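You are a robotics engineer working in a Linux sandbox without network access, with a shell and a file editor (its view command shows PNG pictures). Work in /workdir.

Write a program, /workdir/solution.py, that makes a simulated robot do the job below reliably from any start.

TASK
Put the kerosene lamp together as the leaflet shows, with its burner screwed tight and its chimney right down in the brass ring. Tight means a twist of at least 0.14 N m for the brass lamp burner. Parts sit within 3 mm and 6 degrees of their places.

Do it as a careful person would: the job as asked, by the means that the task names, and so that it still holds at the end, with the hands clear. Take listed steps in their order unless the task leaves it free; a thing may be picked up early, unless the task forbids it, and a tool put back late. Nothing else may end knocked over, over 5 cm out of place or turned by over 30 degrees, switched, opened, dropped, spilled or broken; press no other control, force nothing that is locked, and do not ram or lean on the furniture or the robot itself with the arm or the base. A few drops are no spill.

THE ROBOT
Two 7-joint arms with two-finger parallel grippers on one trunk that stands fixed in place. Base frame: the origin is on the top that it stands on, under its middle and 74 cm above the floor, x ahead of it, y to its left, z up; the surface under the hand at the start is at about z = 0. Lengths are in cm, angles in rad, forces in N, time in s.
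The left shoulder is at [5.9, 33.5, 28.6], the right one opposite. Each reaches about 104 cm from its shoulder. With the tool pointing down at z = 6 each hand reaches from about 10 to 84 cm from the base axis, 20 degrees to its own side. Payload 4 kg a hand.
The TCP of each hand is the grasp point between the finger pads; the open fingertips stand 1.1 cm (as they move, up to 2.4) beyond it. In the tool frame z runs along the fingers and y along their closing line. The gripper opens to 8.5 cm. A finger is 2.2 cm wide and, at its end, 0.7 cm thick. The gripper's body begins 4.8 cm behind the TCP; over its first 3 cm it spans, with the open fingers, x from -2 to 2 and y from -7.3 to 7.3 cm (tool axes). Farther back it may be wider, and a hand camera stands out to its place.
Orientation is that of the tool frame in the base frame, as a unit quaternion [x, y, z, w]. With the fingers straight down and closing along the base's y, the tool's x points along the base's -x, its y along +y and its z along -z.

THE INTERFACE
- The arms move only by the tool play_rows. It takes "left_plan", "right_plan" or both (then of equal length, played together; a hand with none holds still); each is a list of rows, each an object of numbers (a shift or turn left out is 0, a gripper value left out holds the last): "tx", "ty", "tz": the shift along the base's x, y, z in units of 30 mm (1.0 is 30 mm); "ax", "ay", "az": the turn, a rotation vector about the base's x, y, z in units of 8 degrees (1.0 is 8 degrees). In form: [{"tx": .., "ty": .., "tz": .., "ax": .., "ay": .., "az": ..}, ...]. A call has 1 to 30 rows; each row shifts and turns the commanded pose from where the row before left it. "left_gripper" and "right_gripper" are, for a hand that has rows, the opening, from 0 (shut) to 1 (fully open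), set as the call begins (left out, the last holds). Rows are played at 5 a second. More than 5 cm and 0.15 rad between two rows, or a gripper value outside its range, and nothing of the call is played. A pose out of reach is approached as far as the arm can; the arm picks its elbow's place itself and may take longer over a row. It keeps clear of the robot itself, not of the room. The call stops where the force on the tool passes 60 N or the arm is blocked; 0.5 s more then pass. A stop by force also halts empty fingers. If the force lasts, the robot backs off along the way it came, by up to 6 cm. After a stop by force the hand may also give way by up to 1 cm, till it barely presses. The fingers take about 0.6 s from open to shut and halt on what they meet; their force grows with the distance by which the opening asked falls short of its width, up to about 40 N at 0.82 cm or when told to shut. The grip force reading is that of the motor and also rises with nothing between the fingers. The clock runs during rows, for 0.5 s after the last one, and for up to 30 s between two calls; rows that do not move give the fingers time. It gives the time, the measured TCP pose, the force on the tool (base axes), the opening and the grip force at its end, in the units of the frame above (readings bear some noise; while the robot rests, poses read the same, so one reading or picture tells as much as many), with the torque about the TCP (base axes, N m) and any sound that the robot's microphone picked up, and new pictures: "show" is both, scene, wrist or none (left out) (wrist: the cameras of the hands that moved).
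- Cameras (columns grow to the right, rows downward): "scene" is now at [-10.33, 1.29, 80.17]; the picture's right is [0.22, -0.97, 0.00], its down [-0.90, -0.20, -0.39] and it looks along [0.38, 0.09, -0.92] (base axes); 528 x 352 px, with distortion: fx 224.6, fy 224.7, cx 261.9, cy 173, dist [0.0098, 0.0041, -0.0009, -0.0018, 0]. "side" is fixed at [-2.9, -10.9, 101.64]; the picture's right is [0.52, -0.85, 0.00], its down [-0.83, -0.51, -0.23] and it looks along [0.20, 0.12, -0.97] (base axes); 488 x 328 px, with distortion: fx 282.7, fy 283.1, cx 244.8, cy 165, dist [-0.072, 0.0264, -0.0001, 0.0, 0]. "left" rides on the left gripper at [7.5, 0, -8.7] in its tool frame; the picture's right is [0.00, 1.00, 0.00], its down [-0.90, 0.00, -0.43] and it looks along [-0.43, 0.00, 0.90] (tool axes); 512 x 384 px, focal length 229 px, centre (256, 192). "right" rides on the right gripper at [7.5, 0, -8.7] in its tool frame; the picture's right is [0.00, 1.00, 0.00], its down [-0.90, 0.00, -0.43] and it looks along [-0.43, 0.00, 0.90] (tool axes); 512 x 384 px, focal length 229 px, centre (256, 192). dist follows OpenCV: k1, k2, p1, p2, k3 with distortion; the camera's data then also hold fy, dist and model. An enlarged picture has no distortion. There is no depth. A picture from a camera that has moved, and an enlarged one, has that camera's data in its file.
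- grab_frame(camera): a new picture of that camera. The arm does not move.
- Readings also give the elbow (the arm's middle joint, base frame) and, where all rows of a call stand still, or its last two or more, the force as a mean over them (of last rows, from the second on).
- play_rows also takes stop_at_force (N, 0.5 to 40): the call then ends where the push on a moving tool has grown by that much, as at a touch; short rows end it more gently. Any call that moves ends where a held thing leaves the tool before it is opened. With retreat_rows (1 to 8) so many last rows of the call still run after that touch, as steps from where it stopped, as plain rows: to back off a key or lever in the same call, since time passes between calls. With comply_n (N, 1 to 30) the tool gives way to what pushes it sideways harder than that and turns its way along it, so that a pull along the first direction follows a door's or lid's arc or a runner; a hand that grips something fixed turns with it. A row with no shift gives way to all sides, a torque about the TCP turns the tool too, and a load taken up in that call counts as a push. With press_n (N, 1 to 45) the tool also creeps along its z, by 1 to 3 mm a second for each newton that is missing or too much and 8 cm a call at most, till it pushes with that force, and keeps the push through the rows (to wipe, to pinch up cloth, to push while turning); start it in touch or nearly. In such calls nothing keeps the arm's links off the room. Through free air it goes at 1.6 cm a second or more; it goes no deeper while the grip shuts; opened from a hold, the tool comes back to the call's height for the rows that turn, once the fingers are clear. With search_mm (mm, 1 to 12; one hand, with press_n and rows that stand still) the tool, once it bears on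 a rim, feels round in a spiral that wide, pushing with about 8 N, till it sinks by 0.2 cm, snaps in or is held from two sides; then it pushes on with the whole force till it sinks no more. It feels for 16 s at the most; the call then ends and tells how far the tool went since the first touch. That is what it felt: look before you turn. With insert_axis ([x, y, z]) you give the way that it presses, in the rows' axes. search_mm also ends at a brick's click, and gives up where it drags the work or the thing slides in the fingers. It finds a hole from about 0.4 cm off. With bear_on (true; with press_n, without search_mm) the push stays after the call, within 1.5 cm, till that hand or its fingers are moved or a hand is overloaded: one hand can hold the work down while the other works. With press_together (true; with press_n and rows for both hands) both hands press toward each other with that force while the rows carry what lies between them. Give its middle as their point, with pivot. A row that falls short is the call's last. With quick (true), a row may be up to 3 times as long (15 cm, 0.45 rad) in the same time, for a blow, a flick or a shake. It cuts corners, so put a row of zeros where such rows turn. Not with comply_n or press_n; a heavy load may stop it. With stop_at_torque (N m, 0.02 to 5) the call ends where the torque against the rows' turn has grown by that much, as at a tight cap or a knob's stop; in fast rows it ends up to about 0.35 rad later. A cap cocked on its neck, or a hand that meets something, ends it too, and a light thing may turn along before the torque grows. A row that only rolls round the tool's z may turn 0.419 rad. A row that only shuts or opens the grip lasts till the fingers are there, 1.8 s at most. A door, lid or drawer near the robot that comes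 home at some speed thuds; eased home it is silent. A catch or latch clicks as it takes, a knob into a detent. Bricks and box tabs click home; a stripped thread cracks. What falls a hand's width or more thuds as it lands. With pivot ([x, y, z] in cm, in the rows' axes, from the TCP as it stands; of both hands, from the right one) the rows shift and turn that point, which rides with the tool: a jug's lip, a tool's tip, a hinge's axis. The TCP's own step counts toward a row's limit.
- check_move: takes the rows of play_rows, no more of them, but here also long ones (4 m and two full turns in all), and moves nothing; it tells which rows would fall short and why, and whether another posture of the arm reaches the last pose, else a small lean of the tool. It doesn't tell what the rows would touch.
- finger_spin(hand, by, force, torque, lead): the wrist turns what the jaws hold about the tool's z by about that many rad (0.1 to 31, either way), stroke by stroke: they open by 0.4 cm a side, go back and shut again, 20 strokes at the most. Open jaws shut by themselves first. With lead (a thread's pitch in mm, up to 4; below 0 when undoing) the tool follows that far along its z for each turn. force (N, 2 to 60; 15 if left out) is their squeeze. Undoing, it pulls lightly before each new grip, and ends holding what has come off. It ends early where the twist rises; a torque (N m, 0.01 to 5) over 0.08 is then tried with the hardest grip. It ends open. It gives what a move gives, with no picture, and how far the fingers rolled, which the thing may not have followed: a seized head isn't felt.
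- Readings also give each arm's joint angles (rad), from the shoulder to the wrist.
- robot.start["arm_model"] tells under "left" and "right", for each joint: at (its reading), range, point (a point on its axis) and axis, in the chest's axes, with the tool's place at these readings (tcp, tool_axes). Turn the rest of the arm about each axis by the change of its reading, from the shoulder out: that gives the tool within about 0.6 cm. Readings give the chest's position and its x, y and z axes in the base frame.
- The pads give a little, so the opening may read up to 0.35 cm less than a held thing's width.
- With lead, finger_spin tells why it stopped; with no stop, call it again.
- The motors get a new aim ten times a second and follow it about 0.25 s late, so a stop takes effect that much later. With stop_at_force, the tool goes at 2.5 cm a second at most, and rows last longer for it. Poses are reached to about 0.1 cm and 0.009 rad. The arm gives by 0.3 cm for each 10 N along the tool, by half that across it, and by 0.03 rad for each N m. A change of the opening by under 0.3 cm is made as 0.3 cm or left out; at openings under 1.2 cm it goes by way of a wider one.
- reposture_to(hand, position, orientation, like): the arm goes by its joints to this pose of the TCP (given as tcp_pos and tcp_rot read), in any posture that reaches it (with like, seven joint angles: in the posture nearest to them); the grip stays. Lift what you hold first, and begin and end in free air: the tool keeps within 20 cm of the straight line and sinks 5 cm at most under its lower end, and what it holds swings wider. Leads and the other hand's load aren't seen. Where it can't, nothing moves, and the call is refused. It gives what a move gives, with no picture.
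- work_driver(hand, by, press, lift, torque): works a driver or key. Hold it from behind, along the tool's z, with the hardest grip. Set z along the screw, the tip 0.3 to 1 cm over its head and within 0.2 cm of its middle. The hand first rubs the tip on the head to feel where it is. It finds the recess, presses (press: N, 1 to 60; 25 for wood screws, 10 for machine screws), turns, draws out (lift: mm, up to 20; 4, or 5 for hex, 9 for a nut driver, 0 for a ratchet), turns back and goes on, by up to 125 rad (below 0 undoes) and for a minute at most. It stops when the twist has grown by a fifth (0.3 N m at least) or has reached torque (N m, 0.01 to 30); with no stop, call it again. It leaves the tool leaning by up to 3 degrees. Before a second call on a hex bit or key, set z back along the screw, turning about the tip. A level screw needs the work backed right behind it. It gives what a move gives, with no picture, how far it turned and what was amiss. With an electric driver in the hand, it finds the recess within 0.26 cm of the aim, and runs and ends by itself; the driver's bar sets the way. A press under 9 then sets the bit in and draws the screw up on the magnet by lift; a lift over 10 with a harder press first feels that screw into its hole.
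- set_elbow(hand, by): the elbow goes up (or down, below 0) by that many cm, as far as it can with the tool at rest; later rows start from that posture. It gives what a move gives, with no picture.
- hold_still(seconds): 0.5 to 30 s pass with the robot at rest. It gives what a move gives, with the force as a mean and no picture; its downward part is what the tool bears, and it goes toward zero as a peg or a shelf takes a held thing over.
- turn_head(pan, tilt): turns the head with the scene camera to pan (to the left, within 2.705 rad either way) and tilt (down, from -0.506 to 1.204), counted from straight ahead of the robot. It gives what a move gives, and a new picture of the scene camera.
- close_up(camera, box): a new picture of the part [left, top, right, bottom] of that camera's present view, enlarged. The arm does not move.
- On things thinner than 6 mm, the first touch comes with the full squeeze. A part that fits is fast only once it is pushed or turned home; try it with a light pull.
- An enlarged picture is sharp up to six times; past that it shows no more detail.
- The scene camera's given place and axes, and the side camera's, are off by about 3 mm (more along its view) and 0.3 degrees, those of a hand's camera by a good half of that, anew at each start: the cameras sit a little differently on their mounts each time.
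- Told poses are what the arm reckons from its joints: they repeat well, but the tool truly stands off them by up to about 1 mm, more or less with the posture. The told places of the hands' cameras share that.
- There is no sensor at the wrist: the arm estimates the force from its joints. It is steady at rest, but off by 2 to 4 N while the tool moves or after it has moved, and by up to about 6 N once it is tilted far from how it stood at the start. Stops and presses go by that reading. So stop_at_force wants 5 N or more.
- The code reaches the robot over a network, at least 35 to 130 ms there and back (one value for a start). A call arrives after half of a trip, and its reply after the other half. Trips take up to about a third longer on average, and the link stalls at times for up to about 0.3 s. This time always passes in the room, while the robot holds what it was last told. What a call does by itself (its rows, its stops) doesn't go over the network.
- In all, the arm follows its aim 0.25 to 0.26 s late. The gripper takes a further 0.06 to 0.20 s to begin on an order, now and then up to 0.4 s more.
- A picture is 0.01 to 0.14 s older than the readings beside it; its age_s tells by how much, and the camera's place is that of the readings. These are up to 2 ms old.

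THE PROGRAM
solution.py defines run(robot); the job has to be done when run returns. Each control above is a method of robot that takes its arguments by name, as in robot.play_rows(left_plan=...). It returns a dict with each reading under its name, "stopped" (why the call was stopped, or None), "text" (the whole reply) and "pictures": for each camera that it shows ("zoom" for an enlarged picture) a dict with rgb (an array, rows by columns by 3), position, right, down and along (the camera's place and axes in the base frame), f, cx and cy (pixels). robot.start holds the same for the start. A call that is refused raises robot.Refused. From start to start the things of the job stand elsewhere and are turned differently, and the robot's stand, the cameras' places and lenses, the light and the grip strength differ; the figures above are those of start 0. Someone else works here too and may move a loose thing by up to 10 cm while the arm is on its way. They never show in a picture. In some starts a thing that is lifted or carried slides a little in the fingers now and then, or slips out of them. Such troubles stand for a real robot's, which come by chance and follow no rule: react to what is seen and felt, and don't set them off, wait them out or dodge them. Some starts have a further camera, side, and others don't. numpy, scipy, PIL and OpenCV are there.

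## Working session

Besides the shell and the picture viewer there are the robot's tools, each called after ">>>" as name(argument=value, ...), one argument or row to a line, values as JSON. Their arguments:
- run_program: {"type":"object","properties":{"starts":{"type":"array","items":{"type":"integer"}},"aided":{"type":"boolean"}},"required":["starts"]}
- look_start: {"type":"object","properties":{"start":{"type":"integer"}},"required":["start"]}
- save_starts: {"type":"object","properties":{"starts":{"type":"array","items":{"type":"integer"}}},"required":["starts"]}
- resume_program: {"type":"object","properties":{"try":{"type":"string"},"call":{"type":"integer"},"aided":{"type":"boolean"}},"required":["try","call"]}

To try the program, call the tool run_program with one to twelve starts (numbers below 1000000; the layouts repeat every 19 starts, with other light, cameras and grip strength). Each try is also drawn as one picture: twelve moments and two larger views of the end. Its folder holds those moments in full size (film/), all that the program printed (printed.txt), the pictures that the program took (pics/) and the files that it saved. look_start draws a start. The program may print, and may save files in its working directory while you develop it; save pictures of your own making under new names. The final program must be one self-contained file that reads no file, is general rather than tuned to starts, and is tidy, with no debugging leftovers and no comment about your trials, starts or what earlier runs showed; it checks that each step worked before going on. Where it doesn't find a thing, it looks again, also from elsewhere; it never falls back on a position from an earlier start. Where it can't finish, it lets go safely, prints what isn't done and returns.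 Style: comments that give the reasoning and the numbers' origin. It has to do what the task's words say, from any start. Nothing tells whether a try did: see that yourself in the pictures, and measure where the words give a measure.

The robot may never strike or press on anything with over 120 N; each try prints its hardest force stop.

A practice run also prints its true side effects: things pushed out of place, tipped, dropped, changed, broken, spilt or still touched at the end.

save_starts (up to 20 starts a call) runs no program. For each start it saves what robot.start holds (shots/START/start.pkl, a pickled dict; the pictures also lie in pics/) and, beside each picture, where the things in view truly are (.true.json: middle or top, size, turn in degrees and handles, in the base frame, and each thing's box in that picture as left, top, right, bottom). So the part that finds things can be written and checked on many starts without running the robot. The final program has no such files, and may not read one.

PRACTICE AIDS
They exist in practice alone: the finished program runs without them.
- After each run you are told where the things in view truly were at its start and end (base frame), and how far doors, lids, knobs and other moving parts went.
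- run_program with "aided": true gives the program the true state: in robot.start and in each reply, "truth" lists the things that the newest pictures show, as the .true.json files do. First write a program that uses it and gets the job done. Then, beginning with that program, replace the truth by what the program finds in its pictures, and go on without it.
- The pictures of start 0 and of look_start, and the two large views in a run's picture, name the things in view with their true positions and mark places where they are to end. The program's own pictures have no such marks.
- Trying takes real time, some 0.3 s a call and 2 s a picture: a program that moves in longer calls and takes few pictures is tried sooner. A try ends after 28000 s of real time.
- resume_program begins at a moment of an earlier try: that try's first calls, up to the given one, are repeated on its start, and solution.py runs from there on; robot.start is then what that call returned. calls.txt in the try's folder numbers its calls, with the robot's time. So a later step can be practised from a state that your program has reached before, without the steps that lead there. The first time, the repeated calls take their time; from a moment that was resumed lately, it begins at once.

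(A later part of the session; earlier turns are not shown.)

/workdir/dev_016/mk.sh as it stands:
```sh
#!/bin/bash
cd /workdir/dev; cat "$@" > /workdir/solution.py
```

```bash
cd /workdir; cat dev/p4_job.py
```

```text
# ---------------------------------------------------------------- choosing grips

LEANS = (0.0, 0.09, -0.09, 0.18, -0.18, 0.3, -0.3, 0.45, -0.45, 0.55, -0.55, 0.68, -0.7, -0.85, -1.0, -1.15)


@dataclass
class Load:
    """A part in a hand; its foot and axis are in the tool frame."""
    hand: str
    part: Part
    foot: np.ndarray
    axis: np.ndarray
    for_lamp: bool = False   # otherwise it has to be set down and gripped anew first

    @staticmethod
    def gripped(hand, part, pose, tcp, axes, for_lamp=False):
        return Load(hand, part, (pose.foot - tcp) @ axes, pose.axis @ axes, for_lamp)

    def pose(self, tcp, axes):
        return Pose(tcp + axes @ self.foot, axes @ self.axis)

    def slant(self):
        return slant(np.eye(3), self.axis)

    def lean_down(self):
        """The lean to put it on the table with: as near to upright as may be, but a wick lying."""
        lying = np.sign(self.slant()) * np.pi / 2 if self.part is WICK else 0.0
        return np.clip(self.slant() - lying, *self.part.leans)


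def hover(tcp, axes, height):
    """The TCP on the way in to this one, with the fingertips at the given height."""
    # Straight from above, unless the tool leans so far that the palm would hide the part.
    way = UP + np.cross(axes[..., 1], UP) * np.tan(np.maximum(-slant(axes) - 0.45, 0))[..., None]
    return tcp + way * (height + tip_drop(axes, 4.0) - tcp[..., 2])[..., None]


class Planner:
    """Chooses hands and poses that leave room for the fingers, the camera and the arm."""

    def __init__(self, world, mounts):
        self.world, self.mounts = world, mounts

    def sight_line(self, load):
        """A direction from the hand's camera, in the tool frame, in which the lamp shows clear of the load."""
        sights = unit(np.array([(x, y, 1) for y in (0, 0.3, 0.45) for x in (-0.2, -0.15, -0.1, -0.05, 0)]))
        r, z, _ = load.part.profile.T
        middles = load.foot + np.outer(z, load.axis) - self.mounts[load.hand].origin
        angles = (np.linalg.norm(np.cross(sights[:, None], middles), axis=-1) - r) / np.linalg.norm(middles, axis=-1)
        return sights[np.minimum(angles.min(1), 0.14).argmax()]  # the ring spans about 0.12 rad a side

    def over_lamp(self, load, axes):
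        """TCPs for an upright load: to look at the lamp from, over the lamp, and on its seat."""
        lamp, part = self.world.pose[BASE].foot, load.part
        seat = lamp + UP * part.seat - axes @ load.foot
        above = seat + UP * (CARRY - part.seat)
        camera, sight = above + axes @ self.mounts[load.hand].origin, axes @ self.sight_line(load)
        seen = camera + sight * (part.seat + 1 - camera[..., 2:]) / sight[..., 2:]
        return above + (lamp - seen) * [1, 1, 0], above, seat

    def placing(self, load, yaw):
        """The cost and the tool axes of the best way to set a load on the lamp; yaw is the present one."""
        axes = tool_axes(yaw + YAWS, load.slant())
        cost = sum(self.world.rate(load.hand, tcp, axes, load.part.opening, (load.part, BASE))
                   for tcp in self.over_lamp(load, axes)) / 2 + 0.05 * np.abs(YAWS)
        return cost.min(), axes[cost.argmin()]

    def grips(self, part, hand, axes, tried):
        """TCPs and costs of grips with these tool axes; tried are those that have failed."""
        world, arm = self.world, self.world.arms[hand]
        pose, (support, floor) = world.pose[part], world.support(part)
        tcp = grip_pose(part, pose, axes, floor)
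        cost = sum(world.rate(hand, place, axes, part.opening, (part, support))
                   for place in (tcp, hover(tcp, axes, max(CARRY, pose.top(part) + 4)), tcp + UP * CARRY))
        cost += 0.05 * np.abs(arm.posture(tcp, axes)[0][:, 6]) + 4 * np.abs(slant(axes))
        for old in (old for old_hand, old in tried if old_hand == hand):
            cost += 0.3 + 1.5 * (Rotation.from_matrix(axes @ old.T).magnitude() < 0.6)
        return tcp, cost + np.linalg.norm((pose.foot - arm.shoulder)[:2]) / 100

    def picking(self, part, tried):
        """The tool axes that suit a loose part best, and the load that it will then be."""
        pose, choices = self.world.pose[part], []
        # The closing line has to cross a lying part at right angles.
        way = np.arctan2(pose.axis[1], pose.axis[0])
        headings = [YAWS] if abs(pose.axis[2]) > 0.97 else [np.array([way]), np.array([way + np.pi])]
        for hand, lean, yaws in ((hand, lean, yaws) for hand in HANDS for lean in LEANS for yaws in headings):
            axes = tool_axes(yaws, lean)
            tcp, cost = self.grips(part, hand, axes, tried)
            cost, tcp, axes = cost.min(), tcp[cost.argmin()], axes[cost.argmin()]
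            load = Load.gripped(hand, part, pose, tcp, axes)
            if np.isfinite(cost) and abs(load.slant()) <= part.max_slant:
                choices.append((cost + self.placing(load, heading(axes))[0], axes, replace(load, for_lamp=True)))
            # Otherwise it goes by way of the table; twice, if it lies upside down.
            choices.append((cost + 7 + 0.5 * abs(load.slant()) + 12 * abs(load.slant() - load.lean_down()), axes, load))
        cost, axes, load = min(choices, key=lambda choice: choice[0])
        if not np.isfinite(cost):
            raise Trouble(f"no hand can get at the {part.name}")
        return axes, load

    def putting_down(self, load, yaw):
        """The TCP and tool axes that set a load on a free spot, where the next grip is a better one."""
        world, part, choices = self.world, load.part, []
        axes = tool_axes(yaw + YAWS, load.lean_down())
        hung, tilt = load.pose(np.zeros(3), axes), abs(load.slant() - load.lean_down())
        lowest = min(load.pose(np.zeros(3), axes[0]).bottom(part), -tip_drop(axes[0], part.width))
        # If it is left lying, the next grip has to come from beyond its top.
        next_axes = tool_axes(yaw + YAWS) if tilt < 0.5 else tool_axes(np.arctan2(*hung.axis.T[1::-1]), -1.0)
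        shoulder = world.arms[load.hand].shoulder * [1, 1, 0]
        for radius, bearing in ((r, b) for r in range(29, 78, 6) for b in np.arange(-1.5, 1.51, 0.15)):
            spot = shoulder + radius * turn(UP, bearing)[:, 0]
            if world.over_table(spot) > 12:  # it may roll
                tcp = spot - hung.at(part.height / 2) * [1, 1, 0] - UP * lowest
                cost = sum(world.rate(load.hand, tcp + UP * up, axes, part.opening)
                           + np.minimum(world.rate(load.hand, tcp + UP * up, next_axes, part.opening), 3)
                           for up in (0.5, CARRY))
                size = max(part.radius, np.sin(tilt) * part.height / 2)
                cost += max(8 + size - world.distance(spot + UP), 0) ** 2 + 0.05 * np.abs(YAWS)
                cost += np.linalg.norm(spot - {**world.lost, **world.pose}[BASE].foot) / 30
                choices.append((cost.min(), tcp[cost.argmin()], axes[cost.argmin()]))
        cost, tcp, axes = min(choices, key=lambda choice: choice[0], default=(np.inf, None, None))
        if not np.isfinite(cost):
            raise Trouble(f"there is no room to put the {part.name} down")
        return tcp, axes

    def strokes(self):
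        """The hand, first heading and angle of the longest free stroke round the lamp's axis."""
        yaws, choices = np.arange(-np.pi, np.pi + 3.2, 0.1), []
        axes = tool_axes(yaws)
        tcp = grip_pose(BURNER, Pose(self.world.pose[BASE].at(BURNER_HOME), UP), axes, BURNER.floor)
        for hand in HANDS:
            cost = self.world.rate(hand, tcp, axes, BURNER.opening, (BASE,))
            cost += 0.1 * self.world.arms[hand].posture(tcp, axes)[0][:, 6] ** 2
            for count in (32, 24, 12):
                worst = np.lib.stride_tricks.sliding_window_view(cost, count).max(1)
                choices.append((worst.min() - 0.05 * count, hand, yaws[worst.argmin() + count - 1], 0.1 * (count - 1)))
        cost, hand, yaw, angle = min(choices)
        if not np.isfinite(cost):
            raise Trouble("no hand has room to turn the burner")
        return hand, yaw, angle


# ---------------------------------------------------------------- the job

PRESS = 15.0                 # holds the lamp by its friction on the table, up to about 0.3 N m
TWIST = 0.2                  # the 0.14 N m asked for, and a margin for the reading
THREAD = 0.2 / (2 * np.pi)   # cm that the burner sinks for each rad
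FREE_THREAD = 18.2           # the thread has three turns; this much of it runs freely
ATTEMPTS = 12                # at one part; righting one that is upside down takes three


class Job:
    def __init__(self, robot):
        self.world = World({hand: Arm(robot.start, hand) for hand in HANDS})
        self.body = Body(robot, self.world)
        self.eyes = Eyes(self.body, self.world)
        self.planner = Planner(self.world, self.eyes.mounts)
        self.load = None
        self.tried = []          # (hand, axes) of the grips tried on the present part
        self.busy = None         # the hand that worked last
        self.tight = False

    def survey(self, needed):
        """Find whatever isn't placed, from further viewpoints until all is found."""
        world, held = self.world, self.load and self.load.part
        missing = [part for part in SOUGHT if part not in (*world.pose, *world.fitted, held)]
        # What someone has moved is still in sight of the hand; what has fallen may be anywhere.
        if self.busy and not self.eyes.touched & set(missing):
            missing = self.eyes.find(missing, [self.busy])
        for outward in (0.0, 0.8, -0.6, 1.4):
            for hand in sorted(HANDS, key=lambda hand: hand != self.busy):
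                if missing and not (self.load and self.load.hand == hand):
                    self.body.park(hand, outward * world.arms[hand].side)
                    missing = self.eyes.find(missing, ["scene", hand])
        for part in set(missing) & set(needed):
            self.eyes.touched |= {part} - {BASE}  # it may have been knocked over
            raise Trouble(f"the {part.name} is nowhere to be seen")

    def holding(self):
        # The pads give by up to 0.35 cm, and a part may have slid to where it is narrower.
        return -0.8 < self.body.gap(self.load.hand) - self.load.part.width < 0.45

    def check_grip(self):
        if not self.holding():
            raise Trouble(f"the jaws stand at {self.body.gap(self.load.hand):.1f} cm, not at the part's width")

    def pick(self, part):
        body, world = self.body, self.world
        axes, planned = self.planner.picking(part, self.tried)
        hand = self.busy = planned.hand
        self.tried.append((hand, axes))
        floor, top = world.support(part)[1], world.pose[part].top(part)

        def grip():
            """The TCP for the part as it was last seen, with the closing line across it."""
            nonlocal axes
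            pose = world.pose[part]
            if abs(pose.axis[2]) <= 0.97:
                axes = turn(UP, np.arctan((pose.axis @ axes[:, 1]) / (pose.axis @ np.cross(axes[:, 1], UP)))) @ axes
            return grip_pose(part, pose, axes, floor)

        # Look on arriving and again from close by: the part may have been moved meanwhile.
        body.travel(hand, hover(grip(), axes, max(CARRY, top + 4)), axes, opening=part.opening)
        self.eyes.confirm(hand, part)
        body.move(hand, hover(grip(), axes, top + 1.3), axes=axes)
        self.eyes.confirm(hand, part)
        tcp = grip()
        if np.linalg.norm(hover(tcp, axes, top + 1.3) - body.pose(hand)[0]) > 0.3:
            body.move(hand, hover(tcp, axes, top + 1.3), axes=axes)
        self.eyes.touched.add(part)
        if body.feel(hand, tcp - body.pose(hand)[0], 0.5):
            raise Trouble(f"the fingers met something beside the {part.name}")
        body.jaws(hand, 0)
        pose = world.pose.pop(part)
        self.load = Load.gripped(hand, part, pose, *body.pose(hand), planned.for_lamp)
        self.load.foot[1] = 0.0  # the pads have centred it
        self.check_grip()
        body.move(hand, tcp + UP * (CARRY - (pose.foot[2] if pose.axis[2] > 0.9 else 0)))
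        self.check_grip()

    def measure_load(self):
        """See how the part sits in the fingers by now."""
        self.check_grip()
        load, (tcp, axes) = self.load, self.body.pose(self.load.hand)
        seen = self.eyes.held(load.hand, load.part, load.pose(tcp, axes))
        if seen.score > SURE:
            self.load = Load.gripped(load.hand, load.part, seen, tcp, axes, load.for_lamp)
        return seen.score > SURE

    def release(self):
        load, self.load = self.load, None
        self.body.jaws(load.hand, load.part.opening)
        tcp, axes = self.body.pose(load.hand)
        pose = load.pose(tcp, axes)
        self.body.rise(load.hand, max(CARRY, pose.top(load.part) + 2.5) + tip_drop(axes, load.part.opening))
        return pose

    def set_aside(self):
        """Put the load on the table, upright if the grip allows, to be gripped anew."""
        body, hand, part = self.body, self.load.hand, self.load.part
        self.measure_load()
        tcp, axes = self.planner.putting_down(self.load, heading(body.pose(hand)[1]))
        body.travel(hand, tcp + UP * CARRY, axes, part)
        self.measure_load()
        low = min(self.load.pose(tcp, axes).bottom(part), tcp[2] - tip_drop(axes, part.width))
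        body.move(hand, tcp + UP * (1.2 - low))
        body.feel(hand, -2.2 * UP, 0.2)
        pose = self.release()
        if pose.tilt() < 0.2:
            self.world.pose[part] = Pose(pose.foot * [1, 1, 0], UP)
        else:  # it topples into one of its ways of lying
            self.world.lost[part] = pose
        self.tried = []

    def set_on_lamp(self):
        body, world, hand, part = self.body, self.world, self.load.hand, self.load.part
        cost, axes = self.planner.placing(self.load, heading(body.pose(hand)[1]))
        if not np.isfinite(cost) or abs(self.load.slant()) > part.max_slant + 0.15:
            self.load.for_lamp = False
            raise Trouble(f"this grip won't get the {part.name} onto the lamp")
        body.travel(hand, self.planner.over_lamp(self.load, axes)[0], axes, part)
        # One camera measures both load and lamp from one pose, so the error of its mount cancels.
        if not self.measure_load():
            self.load.for_lamp = False
            raise Trouble(f"the {part.name} can't be made out between the fingers")
        axes = body.pose(hand)[1]
        if (axes @ self.load.axis)[2] < np.cos(0.15):
            raise Trouble(f"the {part.name} has swung in the fingers")
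        self.eyes.confirm(hand, BASE)
        axes = righting(axes @ self.load.axis) @ axes
        _, above, seat = self.planner.over_lamp(self.load, axes)
        # Go on until the seat is felt, unless the fingers would meet the lamp first.
        drop = max(part.floor + 0.15 + tip_drop(axes, part.width) - seat[2], -0.8)
        if drop > part.catch:
            self.load.for_lamp = False
            raise Trouble(f"the {part.name} has slid too deep into the fingers")
        body.move(hand, above, seat + UP * (world.lamp_top() + 0.8 - part.seat), axes=axes)
        self.check_grip()
        touched = body.feel(hand, seat + UP * drop - body.pose(hand)[0], 0.2)
        high = body.pose(hand)[0][2] - seat[2]
        if touched and high > min(part.catch, max(drop, 0.6) + 0.3):
            raise Trouble(f"the {part.name} stops {high:.1f} cm over its seat")
        if not touched and not self.eyes.lamp_under(hand, part, part.seat + max(high, 0)):
            raise Trouble(f"the lamp isn't under the {part.name}")
        self.release()
        if not self.eyes.seated(hand, part):
            raise Trouble(f"the {part.name} doesn't sit on its seat")
        world.fitted[part] = part.seat

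    def stroke(self, hand, angle, pace, press):
        """Grip the knurl, press, turn clockwise and let go; returns the angle and the twist held."""
        body, count = self.body, int(np.ceil(angle / pace))
        before = heading(body.pose(hand)[1])
        body.jaws(hand, 0)
        if abs(body.gap(hand) - BURNER.width) > 0.4:
            raise Trouble("the jaws don't find the burner's knurl")
        body.play(hand, [STILL] * 2 + [(np.zeros(3), -UP * angle / count)] * count, press_n=press)
        # The torque reading drifts by as much as is asked for, so take its fall on letting go.
        held = body.now[hand + "_torque"][2]
        body.jaws(hand, BURNER.opening)
        return (before - heading(body.pose(hand)[1]) + 0.5) % (2 * np.pi) - 0.5, held - body.now[hand + "_torque"][2]

    def sight_burner(self, hand):
        """The burner's foot, seen between the open fingers."""
        world = self.world
        guess = Pose(world.pose[BASE].at(world.fitted[BURNER]), UP)
        seen = fit(self.eyes.zoom(hand, guess.at(2.4), 3.8), self.eyes.shape(BURNER), guess, 1.2, 0.3, 0.01)
        if seen.score < SURE:
            raise Trouble("the burner isn't between the fingers")
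        foot = seen.at(2.4) - UP * 2.4
        world.pose[BASE].foot = foot * [1, 1, 0]
        return foot

    def screw(self):
        """Screw the burner down. The hand presses as it turns, or the lamp would turn along."""
        body, world = self.body, self.world
        hand, yaw, reach = self.planner.strokes()
        self.busy, axes = hand, tool_axes(yaw - reach)

        def knurl():
            return grip_pose(BURNER, Pose(world.pose[BASE].at(world.fitted[BURNER]), UP), axes, BURNER.floor)

        body.travel(hand, hover(knurl(), axes, CARRY), axes, opening=BURNER.opening)
        if self.eyes.on_lamp(hand, Shape(BASE))[0].score > 0.7:  # the neck is bare
            world.lost[BURNER] = Pose(world.pose[BASE].at(world.fitted.pop(BURNER)), UP)
            raise Trouble("the burner has come off the lamp")
        self.eyes.confirm(hand, BASE)
        body.move(hand, knurl() + UP * 3.6, axes=axes)
        if body.feel(hand, knurl() - body.pose(hand)[0], 0.5):
            raise Trouble("the fingers met something beside the burner")
        # The hand has to turn about the lamp's own axis. Two looks from opposite sides show how
        # far the camera is off, since that error turns with the tool.
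        first, first_axes = self.sight_burner(hand), body.pose(hand)[1]
        body.roll(hand, reach)
        start, axes = self.sight_burner(hand), body.pose(hand)[1]
        self.eyes.error[hand][:2] += np.linalg.solve((axes - first_axes)[:2, :2], (start - first)[:2])
        turned = begun = (BURNER.seat - world.fitted[BURNER]) / THREAD
        twists, press = [], PRESS
        for count in range(30):
            free = FREE_THREAD - turned
            # Long strokes while the thread runs freely; then short ones, which can't spin the lamp far.
            angle, pace = (min(free, reach), 0.2) if free > 0.5 else (0.25 if twists and twists[-1] >= TWIST else 0.45, 0.06)
            body.roll(hand, max(angle - reach + (yaw - heading(body.pose(hand)[1]) + 0.5) % (2 * np.pi) - 0.5, 0))
            # A thread that is slow to take shows in the height, which is seen to 0.1 cm or 3 rad.
            turned = min(turned, begun + (start - self.sight_burner(hand))[2] / THREAD + 3.2)
            world.fitted[BURNER] = max(BURNER.seat - turned * THREAD, BURNER_HOME)
            if count >= 6 and turned < 5:
                world.pose[BURNER] = Pose(world.pose[BASE].at(world.fitted.pop(BURNER)), UP)
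                raise Trouble("the thread doesn't take")
            body.move(hand, knurl(), axes=tool_axes(heading(body.pose(hand)[1])))
            angle, twist = self.stroke(hand, angle, pace, press)
            turned += angle
            twists += [twist] if free <= 0.5 else []
            if len(twists) >= 2 and min(twists[-2:]) >= TWIST:
                world.fitted[BURNER], self.tight = BURNER_HOME, True
                self.sight_burner(hand)
                return body.rise(hand, CARRY + 2.4)
            if len(twists) >= 2 and min(twists[-2:]) > 0.1 and twist < TWIST:
                press = min(press + 3, 30)  # the lamp slips on the table too soon
        raise Trouble("the burner turns and turns without getting tight")

    def withdraw(self):
        """After a trouble: take stock of the grip, and get both hands clear."""
        if self.load and not self.holding():
            load, self.load = self.load, None
            self.body.jaws(load.hand, load.part.opening)
            # The first place to look for it is right below, on the lamp or on the table.
            below = load.pose(*self.body.pose(load.hand)).foot * [1, 1, 0]
            on_lamp = BASE in self.world.pose and np.linalg.norm(below - self.world.pose[BASE].foot) < 2
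            self.world.lost[load.part] = Pose(below + UP * load.part.seat * on_lamp, UP)
        elif self.busy and not self.load and self.body.gap(self.busy) < 3.3:
            self.body.jaws(self.busy, BURNER.opening)
        if self.busy:
            hanging = self.load.part.tips if self.load else 0
            self.body.rise(self.busy, max(CARRY + hanging + 2.5, 26))

    def to_do(self):
        return [part for part in ORDER if part not in self.world.fitted or (part is BURNER and not self.tight)]

    def prepare(self):
        """Lift the hands, which may start over the leaflet and in the head's way, and see the room."""
        for hand, arm in self.world.arms.items():
            tcp, axes = self.body.pose(hand)
            # An arm that is nearly stretched has to draw in as it rises.
            places = np.append(tcp[:2], 42) + np.outer(np.arange(0, 20, 2), unit((arm.shoulder - tcp) * [1, 1, 0]))
            self.body.move(hand, places[np.minimum(arm.posture(places, axes)[1], 0.05).argmax()])
        self.eyes.room()
        for hand in sorted(HANDS, key=lambda hand: abs(self.body.pose(hand)[0][1])):
            self.body.park(hand)
        self.eyes.room()

    def advance(self, part):
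        """Take a part a step further: to a better grip, or to its place."""
        self.survey((BASE, part))
        if part not in self.world.fitted:
            if self.load is None:
                self.pick(part)
            if not self.load.for_lamp:
                return self.set_aside()
            self.set_on_lamp()
        if not self.tight:
            self.screw()

    def persist(self, step, finished, what):
        """Repeat a step until it is finished, getting clear after each trouble."""
        for _ in range(ATTEMPTS):
            try:
                step()
            except Trouble as trouble:
                print(f"{what}: {trouble}")
                with suppress(Trouble):
                    self.withdraw()
            if finished():
                return
        raise Trouble(f"giving up on the {what}")

    def do(self):
        self.persist(self.prepare, lambda: self.world.leaflet is not None, "room")
        for part in ORDER:
            self.tried = []
            self.persist(lambda: self.advance(part), lambda: part not in self.to_do(), part.name)
            for hand in HANDS:
                if abs(self.body.joints(hand)[2]) > 1.0:
                    with suppress(Trouble):
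                        self.body.park(hand)

    def leave(self):
        """Put down whatever is still held, and take the hands away."""
        if self.load:
            with suppress(Trouble):
                self.set_aside()
        if self.load:  # no free spot was reached, so it goes down where it is
            with suppress(Trouble):
                self.body.feel(self.load.hand, -UP * self.body.pose(self.load.hand)[0][2])
                self.release()
        if self.busy:
            with suppress(Trouble):
                self.body.park(self.busy)


def run(robot):
    job = Job(robot)
    try:
        job.do()
    except Trouble as trouble:
        print(trouble)
    job.leave()
    left = ", ".join(part.name for part in job.to_do())
    print(f"Not done: {left}" if left else "The lamp is put together, and its burner is tight.")
```

```bash
cd /workdir; cat tmp/sil.py tmp/fall.py dev/hooks.py dev/drops.py
```

```text
from fall import *
HUES = {"table": (-0.25, -0.21), "pale": (-0.04, 0.0), "wood": (0.26, 0.34), "green": (-0.45, 0.3), "brass": (0.25, 0.8)}
COL={BURNER:['brass'],RING:['brass'],WICK:['pale','brass'],DOME:['pale'],CHIMNEY:['pale']}
def coloured(view,names):
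    hue=-np.diff(np.log(cv2.GaussianBlur(view.rgb,(0,0),0.8)+8),axis=2)
    nearest=np.linalg.norm(hue[...,None,:]-list(HUES.values()),axis=-1).argmin(-1)
    return np.isin(nearest,[list(HUES).index(n) for n in names])
def free_mask(self,view):
    world, step = self.world, 6
    pixels = np.moveaxis(np.mgrid[step // 2:view.size[1] - 1:step, step // 2:view.size[0] - 1:step][::-1], 0, -1)
    ground = view.at_height(pixels, 0.0)
    sight = unit(ground - view.origin)
    rays = ground[..., None, :] - sight[..., None, :] * np.arange(0, 36, 1.5)[:, None]
    free = world.distance(rays, (HOLDER, HANDLE, *world.lost)).min(-1) > 0.0
    free &= np.apply_along_axis(world.over_table, -1, view.at_height(pixels, 2.0)) > 0
    for hand in HANDS:
        centres, radii = self.body.world.arms[hand].spheres(self.body.joints(hand),self.body.gap(hand))
        radii = np.minimum(radii, 3.0)
        ahead = sight @ (centres - view.origin).T
        free &= ((ahead < radii) | (((centres - view.origin) ** 2).sum(1) - ahead ** 2 > radii ** 2)).all(-1)
    return cv2.resize(free.astype(np.uint8), view.size.tolist())
def blobs(e,view,part):
    mask=coloured(view,COL[part])*free_mask(e,view)
    mask=ndimage.binary_fill_holes(ndimage.binary_closing(ndimage.binary_opening(mask,np.ones((3,3))),iterations=2))
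    lab,n=ndimage.label(mask);out=[]
    for i in range(1,n+1):
        b=lab==i;px=np.argwhere(b).mean(0)[::-1];p=view.at_height(px,1.5);area=b.sum()/view.scale(p)**2
        if .3<area/AREA[part]<2.2: out.append((b,p,area))
    return out,mask
AREA={BURNER:9.5,WICK:6.5,RING:19,DOME:8.5,CHIMNEY:68}
k=np.arange(600)+.5;zz=1-2*k/600
AXES=np.c_[np.sqrt(1-zz**2)*np.cos(2.39996*k),np.sqrt(1-zz**2)*np.sin(2.39996*k),zz]
def silhouette(view,part,pose):
    r,z,_=part.profile.T;ring=turn(UP,YAWS)[:,:,0]@righting(pose.axis)
    px=np.round(view.project(pose.foot+z[:,None,None]*pose.axis+r[:,None,None]*ring)*8).astype(np.int32)
    d=np.zeros(view.size[::-1],np.uint8)
    for i in range(len(px)-1): cv2.fillConvexPoly(d,cv2.convexHull(px[i:i+2].reshape(-1,2)),1,cv2.LINE_8,3)
    return d
def centroid(m):
    M=cv2.moments(m.astype(np.uint8),True);return np.array([M['m10'],M['m01']])/max(M['m00'],1)
def iou(a,b): return np.count_nonzero(a&b)/np.count_nonzero(a|b)
def lay(view,part,blob,floors):
    out=[];c=centroid(blob);blob=blob.astype(np.uint8)
    for axis in AXES:
        for fl in floors:
            p=Pose(np.zeros(3),axis);p=view.put(Pose(UP*(fl-p.bottom(part)),axis),part.height/2,c)
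            p=view.put(p,part.height/2,2*c-centroid(silhouette(view,part,p)))
            p.score=iou(silhouette(view,part,p),blob);out.append(p)
    return best_first(out)
def solve(e,view,part,where,verbose=False):
    cv=view.coarse(where);B,mask=blobs(e,cv,part)
    if not B: return None,mask
    b,p,_=min(B,key=lambda x:np.linalg.norm(x[1]-where))
    floors=[0.0]+([2.8] if e.world.holder is not None and to_holder(p,e.world.holder)<1.5 else [])
    L=lay(cv,part,b,floors);ch=[]
    for q in L:
        if all(q.axis@o.axis<.95 or abs(q.bottom(part)-o.bottom(part))>1 for o in ch): ch.append(q)
        if len(ch)==8:break
    sh=Shape(part);R=[]
    for q in ch:
        r=refine(cv,sh,q,.2,.15);r=refine(view,sh,r,.2,.1);edge=r.score
        g=Pose(r.foot,r.axis);io=iou(silhouette(cv,part,r),b.astype(np.uint8));dr=r.bottom(part)-q.bottom(part)
        R.append((io+edge-.1*abs(dr),q.score,io,edge,dr,r,q))
    R.sort(key=lambda x:-x[0])
    return R,mask
if __name__=='__main__':
  C=cases();ims=[]
  for part in ORDER:
    for c in C:
        if c['part'] is not part or (c['tilt']==0):continue
        for m in c['close']:
            e=eyes(c['run'],m);e.world.lost={};v=View(m['pic']);t0=time.time()
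            R,mask=solve(e,v,part,c['c']);im=bgr(m)
            if R is None: print(m['id'],part.name,'none',c['tilt'])
            else:
                f=lambda x:'[iou %.2f>%.2f edge %.2f dz %+.1f tilt %3.0f>%3.0f]'%(x[1],x[2],x[3],x[4],np.degrees(x[6].tilt()),np.degrees(x[5].tilt()))
                r=R[0][5];o=[x for x in R if x[5].axis@r.axis<.9]
                print(m['id'],part.name,c['tilt'],f(R[0]),'err',r.at(part.height/2)-c['c'],f(o[0]) if o else '','%.1fs'%(time.time()-t0))
                cs,_=cv2.findContours(silhouette(v,part,r),cv2.RETR_EXTERNAL,cv2.CHAIN_APPROX_NONE);cv2.drawContours(im,cs,-1,(0,0,255),2)
            cs,_=cv2.findContours(cv2.resize(mask.astype(np.uint8),v.size.tolist()),cv2.RETR_EXTERNAL,cv2.CHAIN_APPROX_NONE);cv2.drawContours(im,cs,-1,(0,255,0),1)
            ims.append(im)
  mont(ims[::2],7,'/workdir/tmp/a.png',.5)
import sys,os;os.environ.setdefault('SRC','p1_model p2_body p3a_fit p3b_eyes')
sys.path.insert(0,'/workdir/tmp')
from e2 import *
import e2
def cases(pat='018'):
    out=[]
    for f in sorted(glob.glob(f'/workdir/runs/{pat}_*/log.pkl')):
        r=f.split('/')[-2].replace('start','');L=pickle.load(open(f,'rb'))[0];cur=None;key=None
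        for i,m in enumerate(L):
            m['id']=f'{r}:{i}'
            if m['tag'] and m['tag'][0][0]=='fallen':
                k=tuple(m['tag'][0][1])
                if k!=key: cur=dict(run=r,part=PN[k[0]],hand=k[1],head=[],wrist=[],close=[]);out.append(cur);key=k
                cur['close' if m['tag'][-1][0]=='close' else 'head' if m['cam']=='scene' else 'wrist'].append(m)
                cur['truth']=m['truth'];cur['c']=tmid(m,cur['part']);cur['tilt']=m['truth'][NAMES[cur['part']]]['tilt']
    return out
if __name__=='__main__':
    C=cases();print(len(C),[len(c['close']) for c in C])
    for name,ps in (('a',(BURNER,DOME)),('b',(WICK,CHIMNEY))):
        mont([bgr(m) for c in C for m in c['close'] if c['part'] in ps],6,f'/workdir/tmp/{name}.png',.55)


# ======== development hooks (not part of the final program)
import pickle,time,traceback
np.set_printoptions(precision=2,suppress=True,linewidth=250)
NAMES={BASE:'green lamp base',BURNER:'brass lamp burner',WICK:'lamp wick',RING:'brass chimney ring',DOME:'steel flame dome',CHIMNEY:'glass lamp chimney'}
class DEV: T={};log=[];calls=[];job=None;clock=0;cpu=time.process_time();tag=[];twists=[]
def trace(*a):
    with open('trace.txt','a') as f: print('%3d %5.1f p%-3d'%(len(DEV.calls),DEV.clock,len(DEV.log)-1),' '*len(DEV.tag),*a,file=f)
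def tmid(part):
    t=DEV.T.get(NAMES[part])
    if t is None: return None
    c=np.array(t['centre'],float)
    if part is BASE: c[:2]+=1.7*np.array([np.cos(np.radians(t['yaw'])),np.sin(np.radians(t['yaw']))])
    return c
def show(part,p):
    c=tmid(part);s='%s %.2f foot %s tilt %.1f'%(part.name,p.score,p.foot,np.degrees(np.arccos(np.clip(p.axis[2],-1,1))))
    return s if c is None else s+' ERR %s ttilt %s'%(p.at(part.height/2)-c,DEV.T[NAMES[part]]['tilt'])
_call=Body.call
def call(self,c,**a):
    cpu=time.process_time()-DEV.cpu;t=time.time();r=_call(self,c,**a);DEV.cpu=time.process_time()
    for x in r.get('truth',[]): DEV.T[x['name']]=x
    DEV.clock=r.get('clock',DEV.clock)
    DEV.calls.append((c,{k:(len(v) if 'plan' in k else v) for k,v in a.items()},dict({k:v for k,v in r.items() if k!='pictures'},wall=(t,time.time()),cpu=cpu)))
    if r.get('stopped'): trace('stopped:',r['stopped'][:90])
    if 'sound' in r: trace('sound',r['sound'])
    if c=='close_up':
        w=self.world
        DEV.log.append(dict(cam=a['camera'],box=a['box'],pic=r['pictures']['zoom'],truth=dict(DEV.T),tag=list(DEV.tag),call=len(DEV.calls),now={k:v for k,v in self.now.items() if k not in('pictures','truth','arm_model','text')},
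            fitted={p.name:z for p,z in w.fitted.items()},pose={p.name:(q.foot.copy(),q.axis.copy()) for p,q in w.pose.items()},lost={p.name:(q.foot.copy(),q.axis.copy()) for p,q in w.lost.items()},holder=w.holder,leaflet=w.leaflet,table=w.table))
    return r
Body.call=call
def wrapm(cls,name,after=None,before=None):
    f=getattr(cls,name)
    def g(self,*a,**k):
        if before: trace(name,before(self,*a,**k))
        DEV.tag.append((name,[x.name if isinstance(x,Part) else (x.foot.copy(),x.axis.copy()) if isinstance(x,Pose) else x for x in a if isinstance(x,(Part,Pose,str,float))]))
        try: r=f(self,*a,**k)
        except Trouble as e:
            if not getattr(e,'told',0): trace('TROUBLE in',name,e);e.told=1
            raise
        finally: DEV.tag.pop()
        if after: trace(name,'->',after(self,r,*a,**k))
        return r
    setattr(cls,name,g)
def tr(*parts): return [(p.name,DEV.T[NAMES[p]]['centre'],DEV.T[NAMES[p]]['tilt'],DEV.T[NAMES[p]]['yaw']) for p in parts if NAMES[p] in DEV.T]
wrapm(Eyes,'examine',lambda s,r,n,p,g:n+' '+show(p,r)+' guess %.2f'%g.score)
wrapm(Eyes,'held',lambda s,r,h,p,g:show(p,r)+' off %s gap %s'%(r.foot-g.foot,s.body.gap(h)))
wrapm(Eyes,'on_lamp',lambda s,r,h,p:show(BASE,r[0]))
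wrapm(Eyes,'lamp_under',lambda s,r,*a:r)
wrapm(Eyes,'seated',lambda s,r,h,p:(r,None if tmid(p) is None else tmid(p)-tmid(BASE)+UP*(4.1-p.seat-p.height/2),tr(p)))
wrapm(Eyes,'find',lambda s,r,*a:[p.name for p in r],lambda s,p,c:([x.name for x in p],c)) if 0 else None
wrapm(Eyes,'tiles',lambda s,r,n:(n,len(r)))
wrapm(Eyes,'room',lambda s,r:(s.world.leaflet,DEV.T.get('leaflet',{}).get('centre'),DEV.T.get('leaflet',{}).get('yaw')))
wrapm(Eyes,'confirm')
wrapm(Planner,'picking',lambda s,r,p,t:(p.name,r[1].hand,'yaw %.2f lean %.2f'%(heading(r[0]),slant(r[0])),r[1].for_lamp))
wrapm(Job,'pick',lambda s,r,p:('gap',s.body.gap(s.busy)))
wrapm(Planner,'putting_down',lambda s,r,l,y:(r[0],'yaw %.2f lean %.2f'%(heading(r[1]),slant(r[1])),'slant %.2f'%l.slant()))
wrapm(Job,'set_on_lamp');wrapm(Job,'set_aside',lambda s,r:tr(*[p for p in s.eyes.touched if p not in s.world.fitted]),lambda s:'');wrapm(Job,'screw',None,lambda s:'');wrapm(Job,'withdraw',None,lambda s:'');wrapm(Job,'survey')
wrapm(Job,'release',None,lambda s:('tcp',s.body.pose(s.load.hand)[0],'foot',s.load.pose(*s.body.pose(s.load.hand)).foot,'F',s.body.now[s.load.hand+'_force']))
wrapm(Job,'sight_burner',lambda s,r,*a:(r,None if tmid(BURNER) is None else r+UP*2.05-tmid(BURNER),tr(BASE,BURNER)))
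def _st(s,r,h,angle,pace,press):
    if pace<.1: DEV.twists.append(round(r[1],2))
    return 'asked %.2f turned %.2f twist %.2f press %s z %.2f'%(angle,r[0],r[1],press,s.body.pose(h)[0][2])
wrapm(Job,'stroke',_st)
wrapm(Body,'park',None,lambda s,*a:a)
_run=run
def run(robot):
    for x in robot.start.get('truth',[]): DEV.T[x['name']]=x
    try: _run(robot)
    except Exception: trace(traceback.format_exc());raise
    finally:
        pickle.dump((DEV.log,DEV.calls),open('log.pkl','wb'));print('twists',DEV.twists,'t',DEV.clock,'cpu %.0f'%sum(c[2]['cpu'] for c in DEV.calls))

# ======== development only: let go of parts on purpose, to practise the recovery
import zlib
class DROP: rows=None;rng=None;done=set();parts=()
_play=Body.play
def play(self,hand,steps,opening=None,**o):
    job=DEV.job
    if DROP.rows is not None and job.load and opening is None and not o:
        if len(steps)>DROP.rows:
            k=DROP.rows;DROP.rows=None
            if k: _play(self,hand,steps[:k])
            trace('DROP',job.load.part.name,'at',job.load.pose(*self.pose(hand)).foot)
            _play(self,hand,[(a/2,b/2) for a,b in steps[k:k+1]]*2,self.gap(hand)+1.0)
            _play(self,hand,[STILL],0)
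            return 'stopped: the held thing left the tool'
        DROP.rows-=len(steps)
    return _play(self,hand,steps,opening,**o)
Body.play=play
_pick=Job.pick
def pick(self,part):
    if part in DROP.parts and part not in DROP.done:
        DROP.rows=int(DROP.rng.choice([3,4,5,6,9,11,13]));DROP.done.add(part)
    return _pick(self,part)
Job.pick=pick
_init=Job.__init__
def init(self,robot):
    DEV.job=self;_init(self,robot)
    DROP.rng=np.random.default_rng(zlib.crc32(repr(robot.start['right_joint angles']+list(robot.start['pictures']['scene']['position'])).encode())+SEED)
    DROP.parts=[ORDER[i] for i in sorted(DROP.rng.choice(POOL,NDROP,replace=False))];print('drops',[p.name for p in DROP.parts])
Job.__init__=init
def quick_do(self):
    self.persist(self.prepare, lambda: self.world.leaflet is not None, "room")
    ok=set()
    def step(part):
        self.survey((BASE,part))
        if self.load is None: self.pick(part)
        if not self.load.for_lamp: return self.set_aside()
        load=self.load;cost,axes=self.planner.placing(load,heading(self.body.pose(load.hand)[1]))
        self.body.travel(load.hand,self.planner.over_lamp(load,axes)[0],axes,part)
        good=self.measure_load();tilt=np.degrees(self.load.pose(*self.body.pose(load.hand)).tilt())
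        trace('RESULT',part.name,good,tilt,tr(part))
        if not good or tilt>8: self.load.for_lamp=False;raise Trouble('bad hold')
        ok.add(part);print('recovered',part.name,'t',DEV.clock);self.set_aside()
    for part in DROP.parts:
        self.tried=[]
        try: self.persist(lambda:step(part),lambda:part in ok,part.name)
        except Trouble as e:
            print(e)
            if self.load: self.set_aside()
            self.world.fitted.setdefault(part,0) if 0 else None
if QUICK: Job.do=quick_do
```

```bash
cd /workdir; dev/mk.sh p1_model.py p2_body.py p3a_fit.py p3b_eyes.py p4_job.py; python -c "import solution"; wc solution.py; cat tmp/e2.py | head -60; cat tmp/data.py
```

```text
 1495 10117 79330 solution.py
import sys,os;os.environ['SRC']='p1_model p2_body p3a_fit p3b_eyes'
sys.path.insert(0,'/workdir/tmp')
from data import *
import time
for f in os.environ['SRC'].split(): exec(open(f'/workdir/dev/{f}.py').read())
np.set_printoptions(precision=2,suppress=True,linewidth=200)
NAMES={BASE:'green lamp base',BURNER:'brass lamp burner',WICK:'lamp wick',RING:'brass chimney ring',DOME:'steel flame dome',CHIMNEY:'glass lamp chimney'}
PN={p.name:p for p in NAMES}
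def tmid(m,part):
    t=m['truth'][NAMES[part]];c=np.array(t['centre'],float)
    if part is BASE: c[:2]+=1.7*np.array([np.cos(np.radians(t['yaw'])),np.sin(np.radians(t['yaw']))])
    return c
def logs(r): return pickle.load(open(glob.glob(f'/workdir/runs/{r.replace("_","_start")}/log.pkl')[0],'rb'))[0]
def eyes(r,m,poses=True):
    s=pickle.load(open(f'/workdir/shots/{int(r.split("_")[1])%19}/start.pkl','rb'))
    w=World({h:Arm(s,h) for h in HANDS});w.table=m['table'];w.leaflet=m['leaflet'];w.holder=m.get('holder')
    if poses: w.pose={PN[k]:Pose(*v) for k,v in m['pose'].items()};w.fitted={PN[k]:z for k,z in m['fitted'].items()};w.lost={PN[k]:Pose(*v) for k,v in m.get('lost',{}).items()}
    b=Body.__new__(Body);b.world=w;b.now=m['now'];e=Eyes.__new__(Eyes);e.body=b;e.world=w;e.touched=set();return e
def masked(e,v):
    k=e.unexplained(v);im=v.picture['rgb'][:,:,::-1].copy();im[k==0]//=3;return im
if __name__=='__main__':
    for r in range(19,31):
        r=f'015_{r}';L=logs(r);T=[m for m in L[:9] if m['tag'][-1][0]=='tiles'];e=eyes(r,T[0],False);V=[View(m['pic']) for m in T];o=[];t0=time.time()
        if r=='015_30':mont([masked(e,v) for v in V],3,'/workdir/tmp/a.png')
        for p in SOUGHT:
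            c=e.candidates(V,p);t=tmid(T[-1],p);o.append(p.name+' '+','.join('%.2f%s'%(q.score,'*' if np.linalg.norm(q.at(p.height/2)-t)<1.5 else '') for q in c))
            e.record(p,Pose(t-UP*p.height/2,UP))
        print(r,' | '.join(o),'%.1fs'%(time.time()-t0))
    L=logs('015_25');ims=[]
    for a,b in ((107,113),):
        e=eyes('015_25',L[a]);e.touched={CHIMNEY};V=[View(m['pic']) for m in L[a:b]];t0=time.time();c=e.candidates(V,CHIMNEY);t=tmid(L[b],CHIMNEY)
        print(a,t,[('%.2f'%q.score,(q.at(7)-t).round(0)) for q in c],'%.1fs'%(time.time()-t0));ims+=[masked(e,v) for v in V]
    mont(ims,6,'/workdir/tmp/b.png',.6)
import pickle,glob,numpy as np,cv2,sys,re
sys.path.insert(0,'/workdir/tmp');from mont import mont
def load(pat='01[234]'):
    D=[]
    for f in sorted(glob.glob(f'/workdir/runs/{pat}_*/log.pkl')):
        log,_=pickle.load(open(f,'rb'))
        for i,m in enumerate(log): m['id']=f.split('/')[-2].replace('start','')+':%d'%i; D.append(m)
    return D
def bgr(m):
    im=m['pic']['rgb'][:,:,::-1].copy();cv2.putText(im,m['id'],(3,22),0,.7,(0,255,255),2);return im
```

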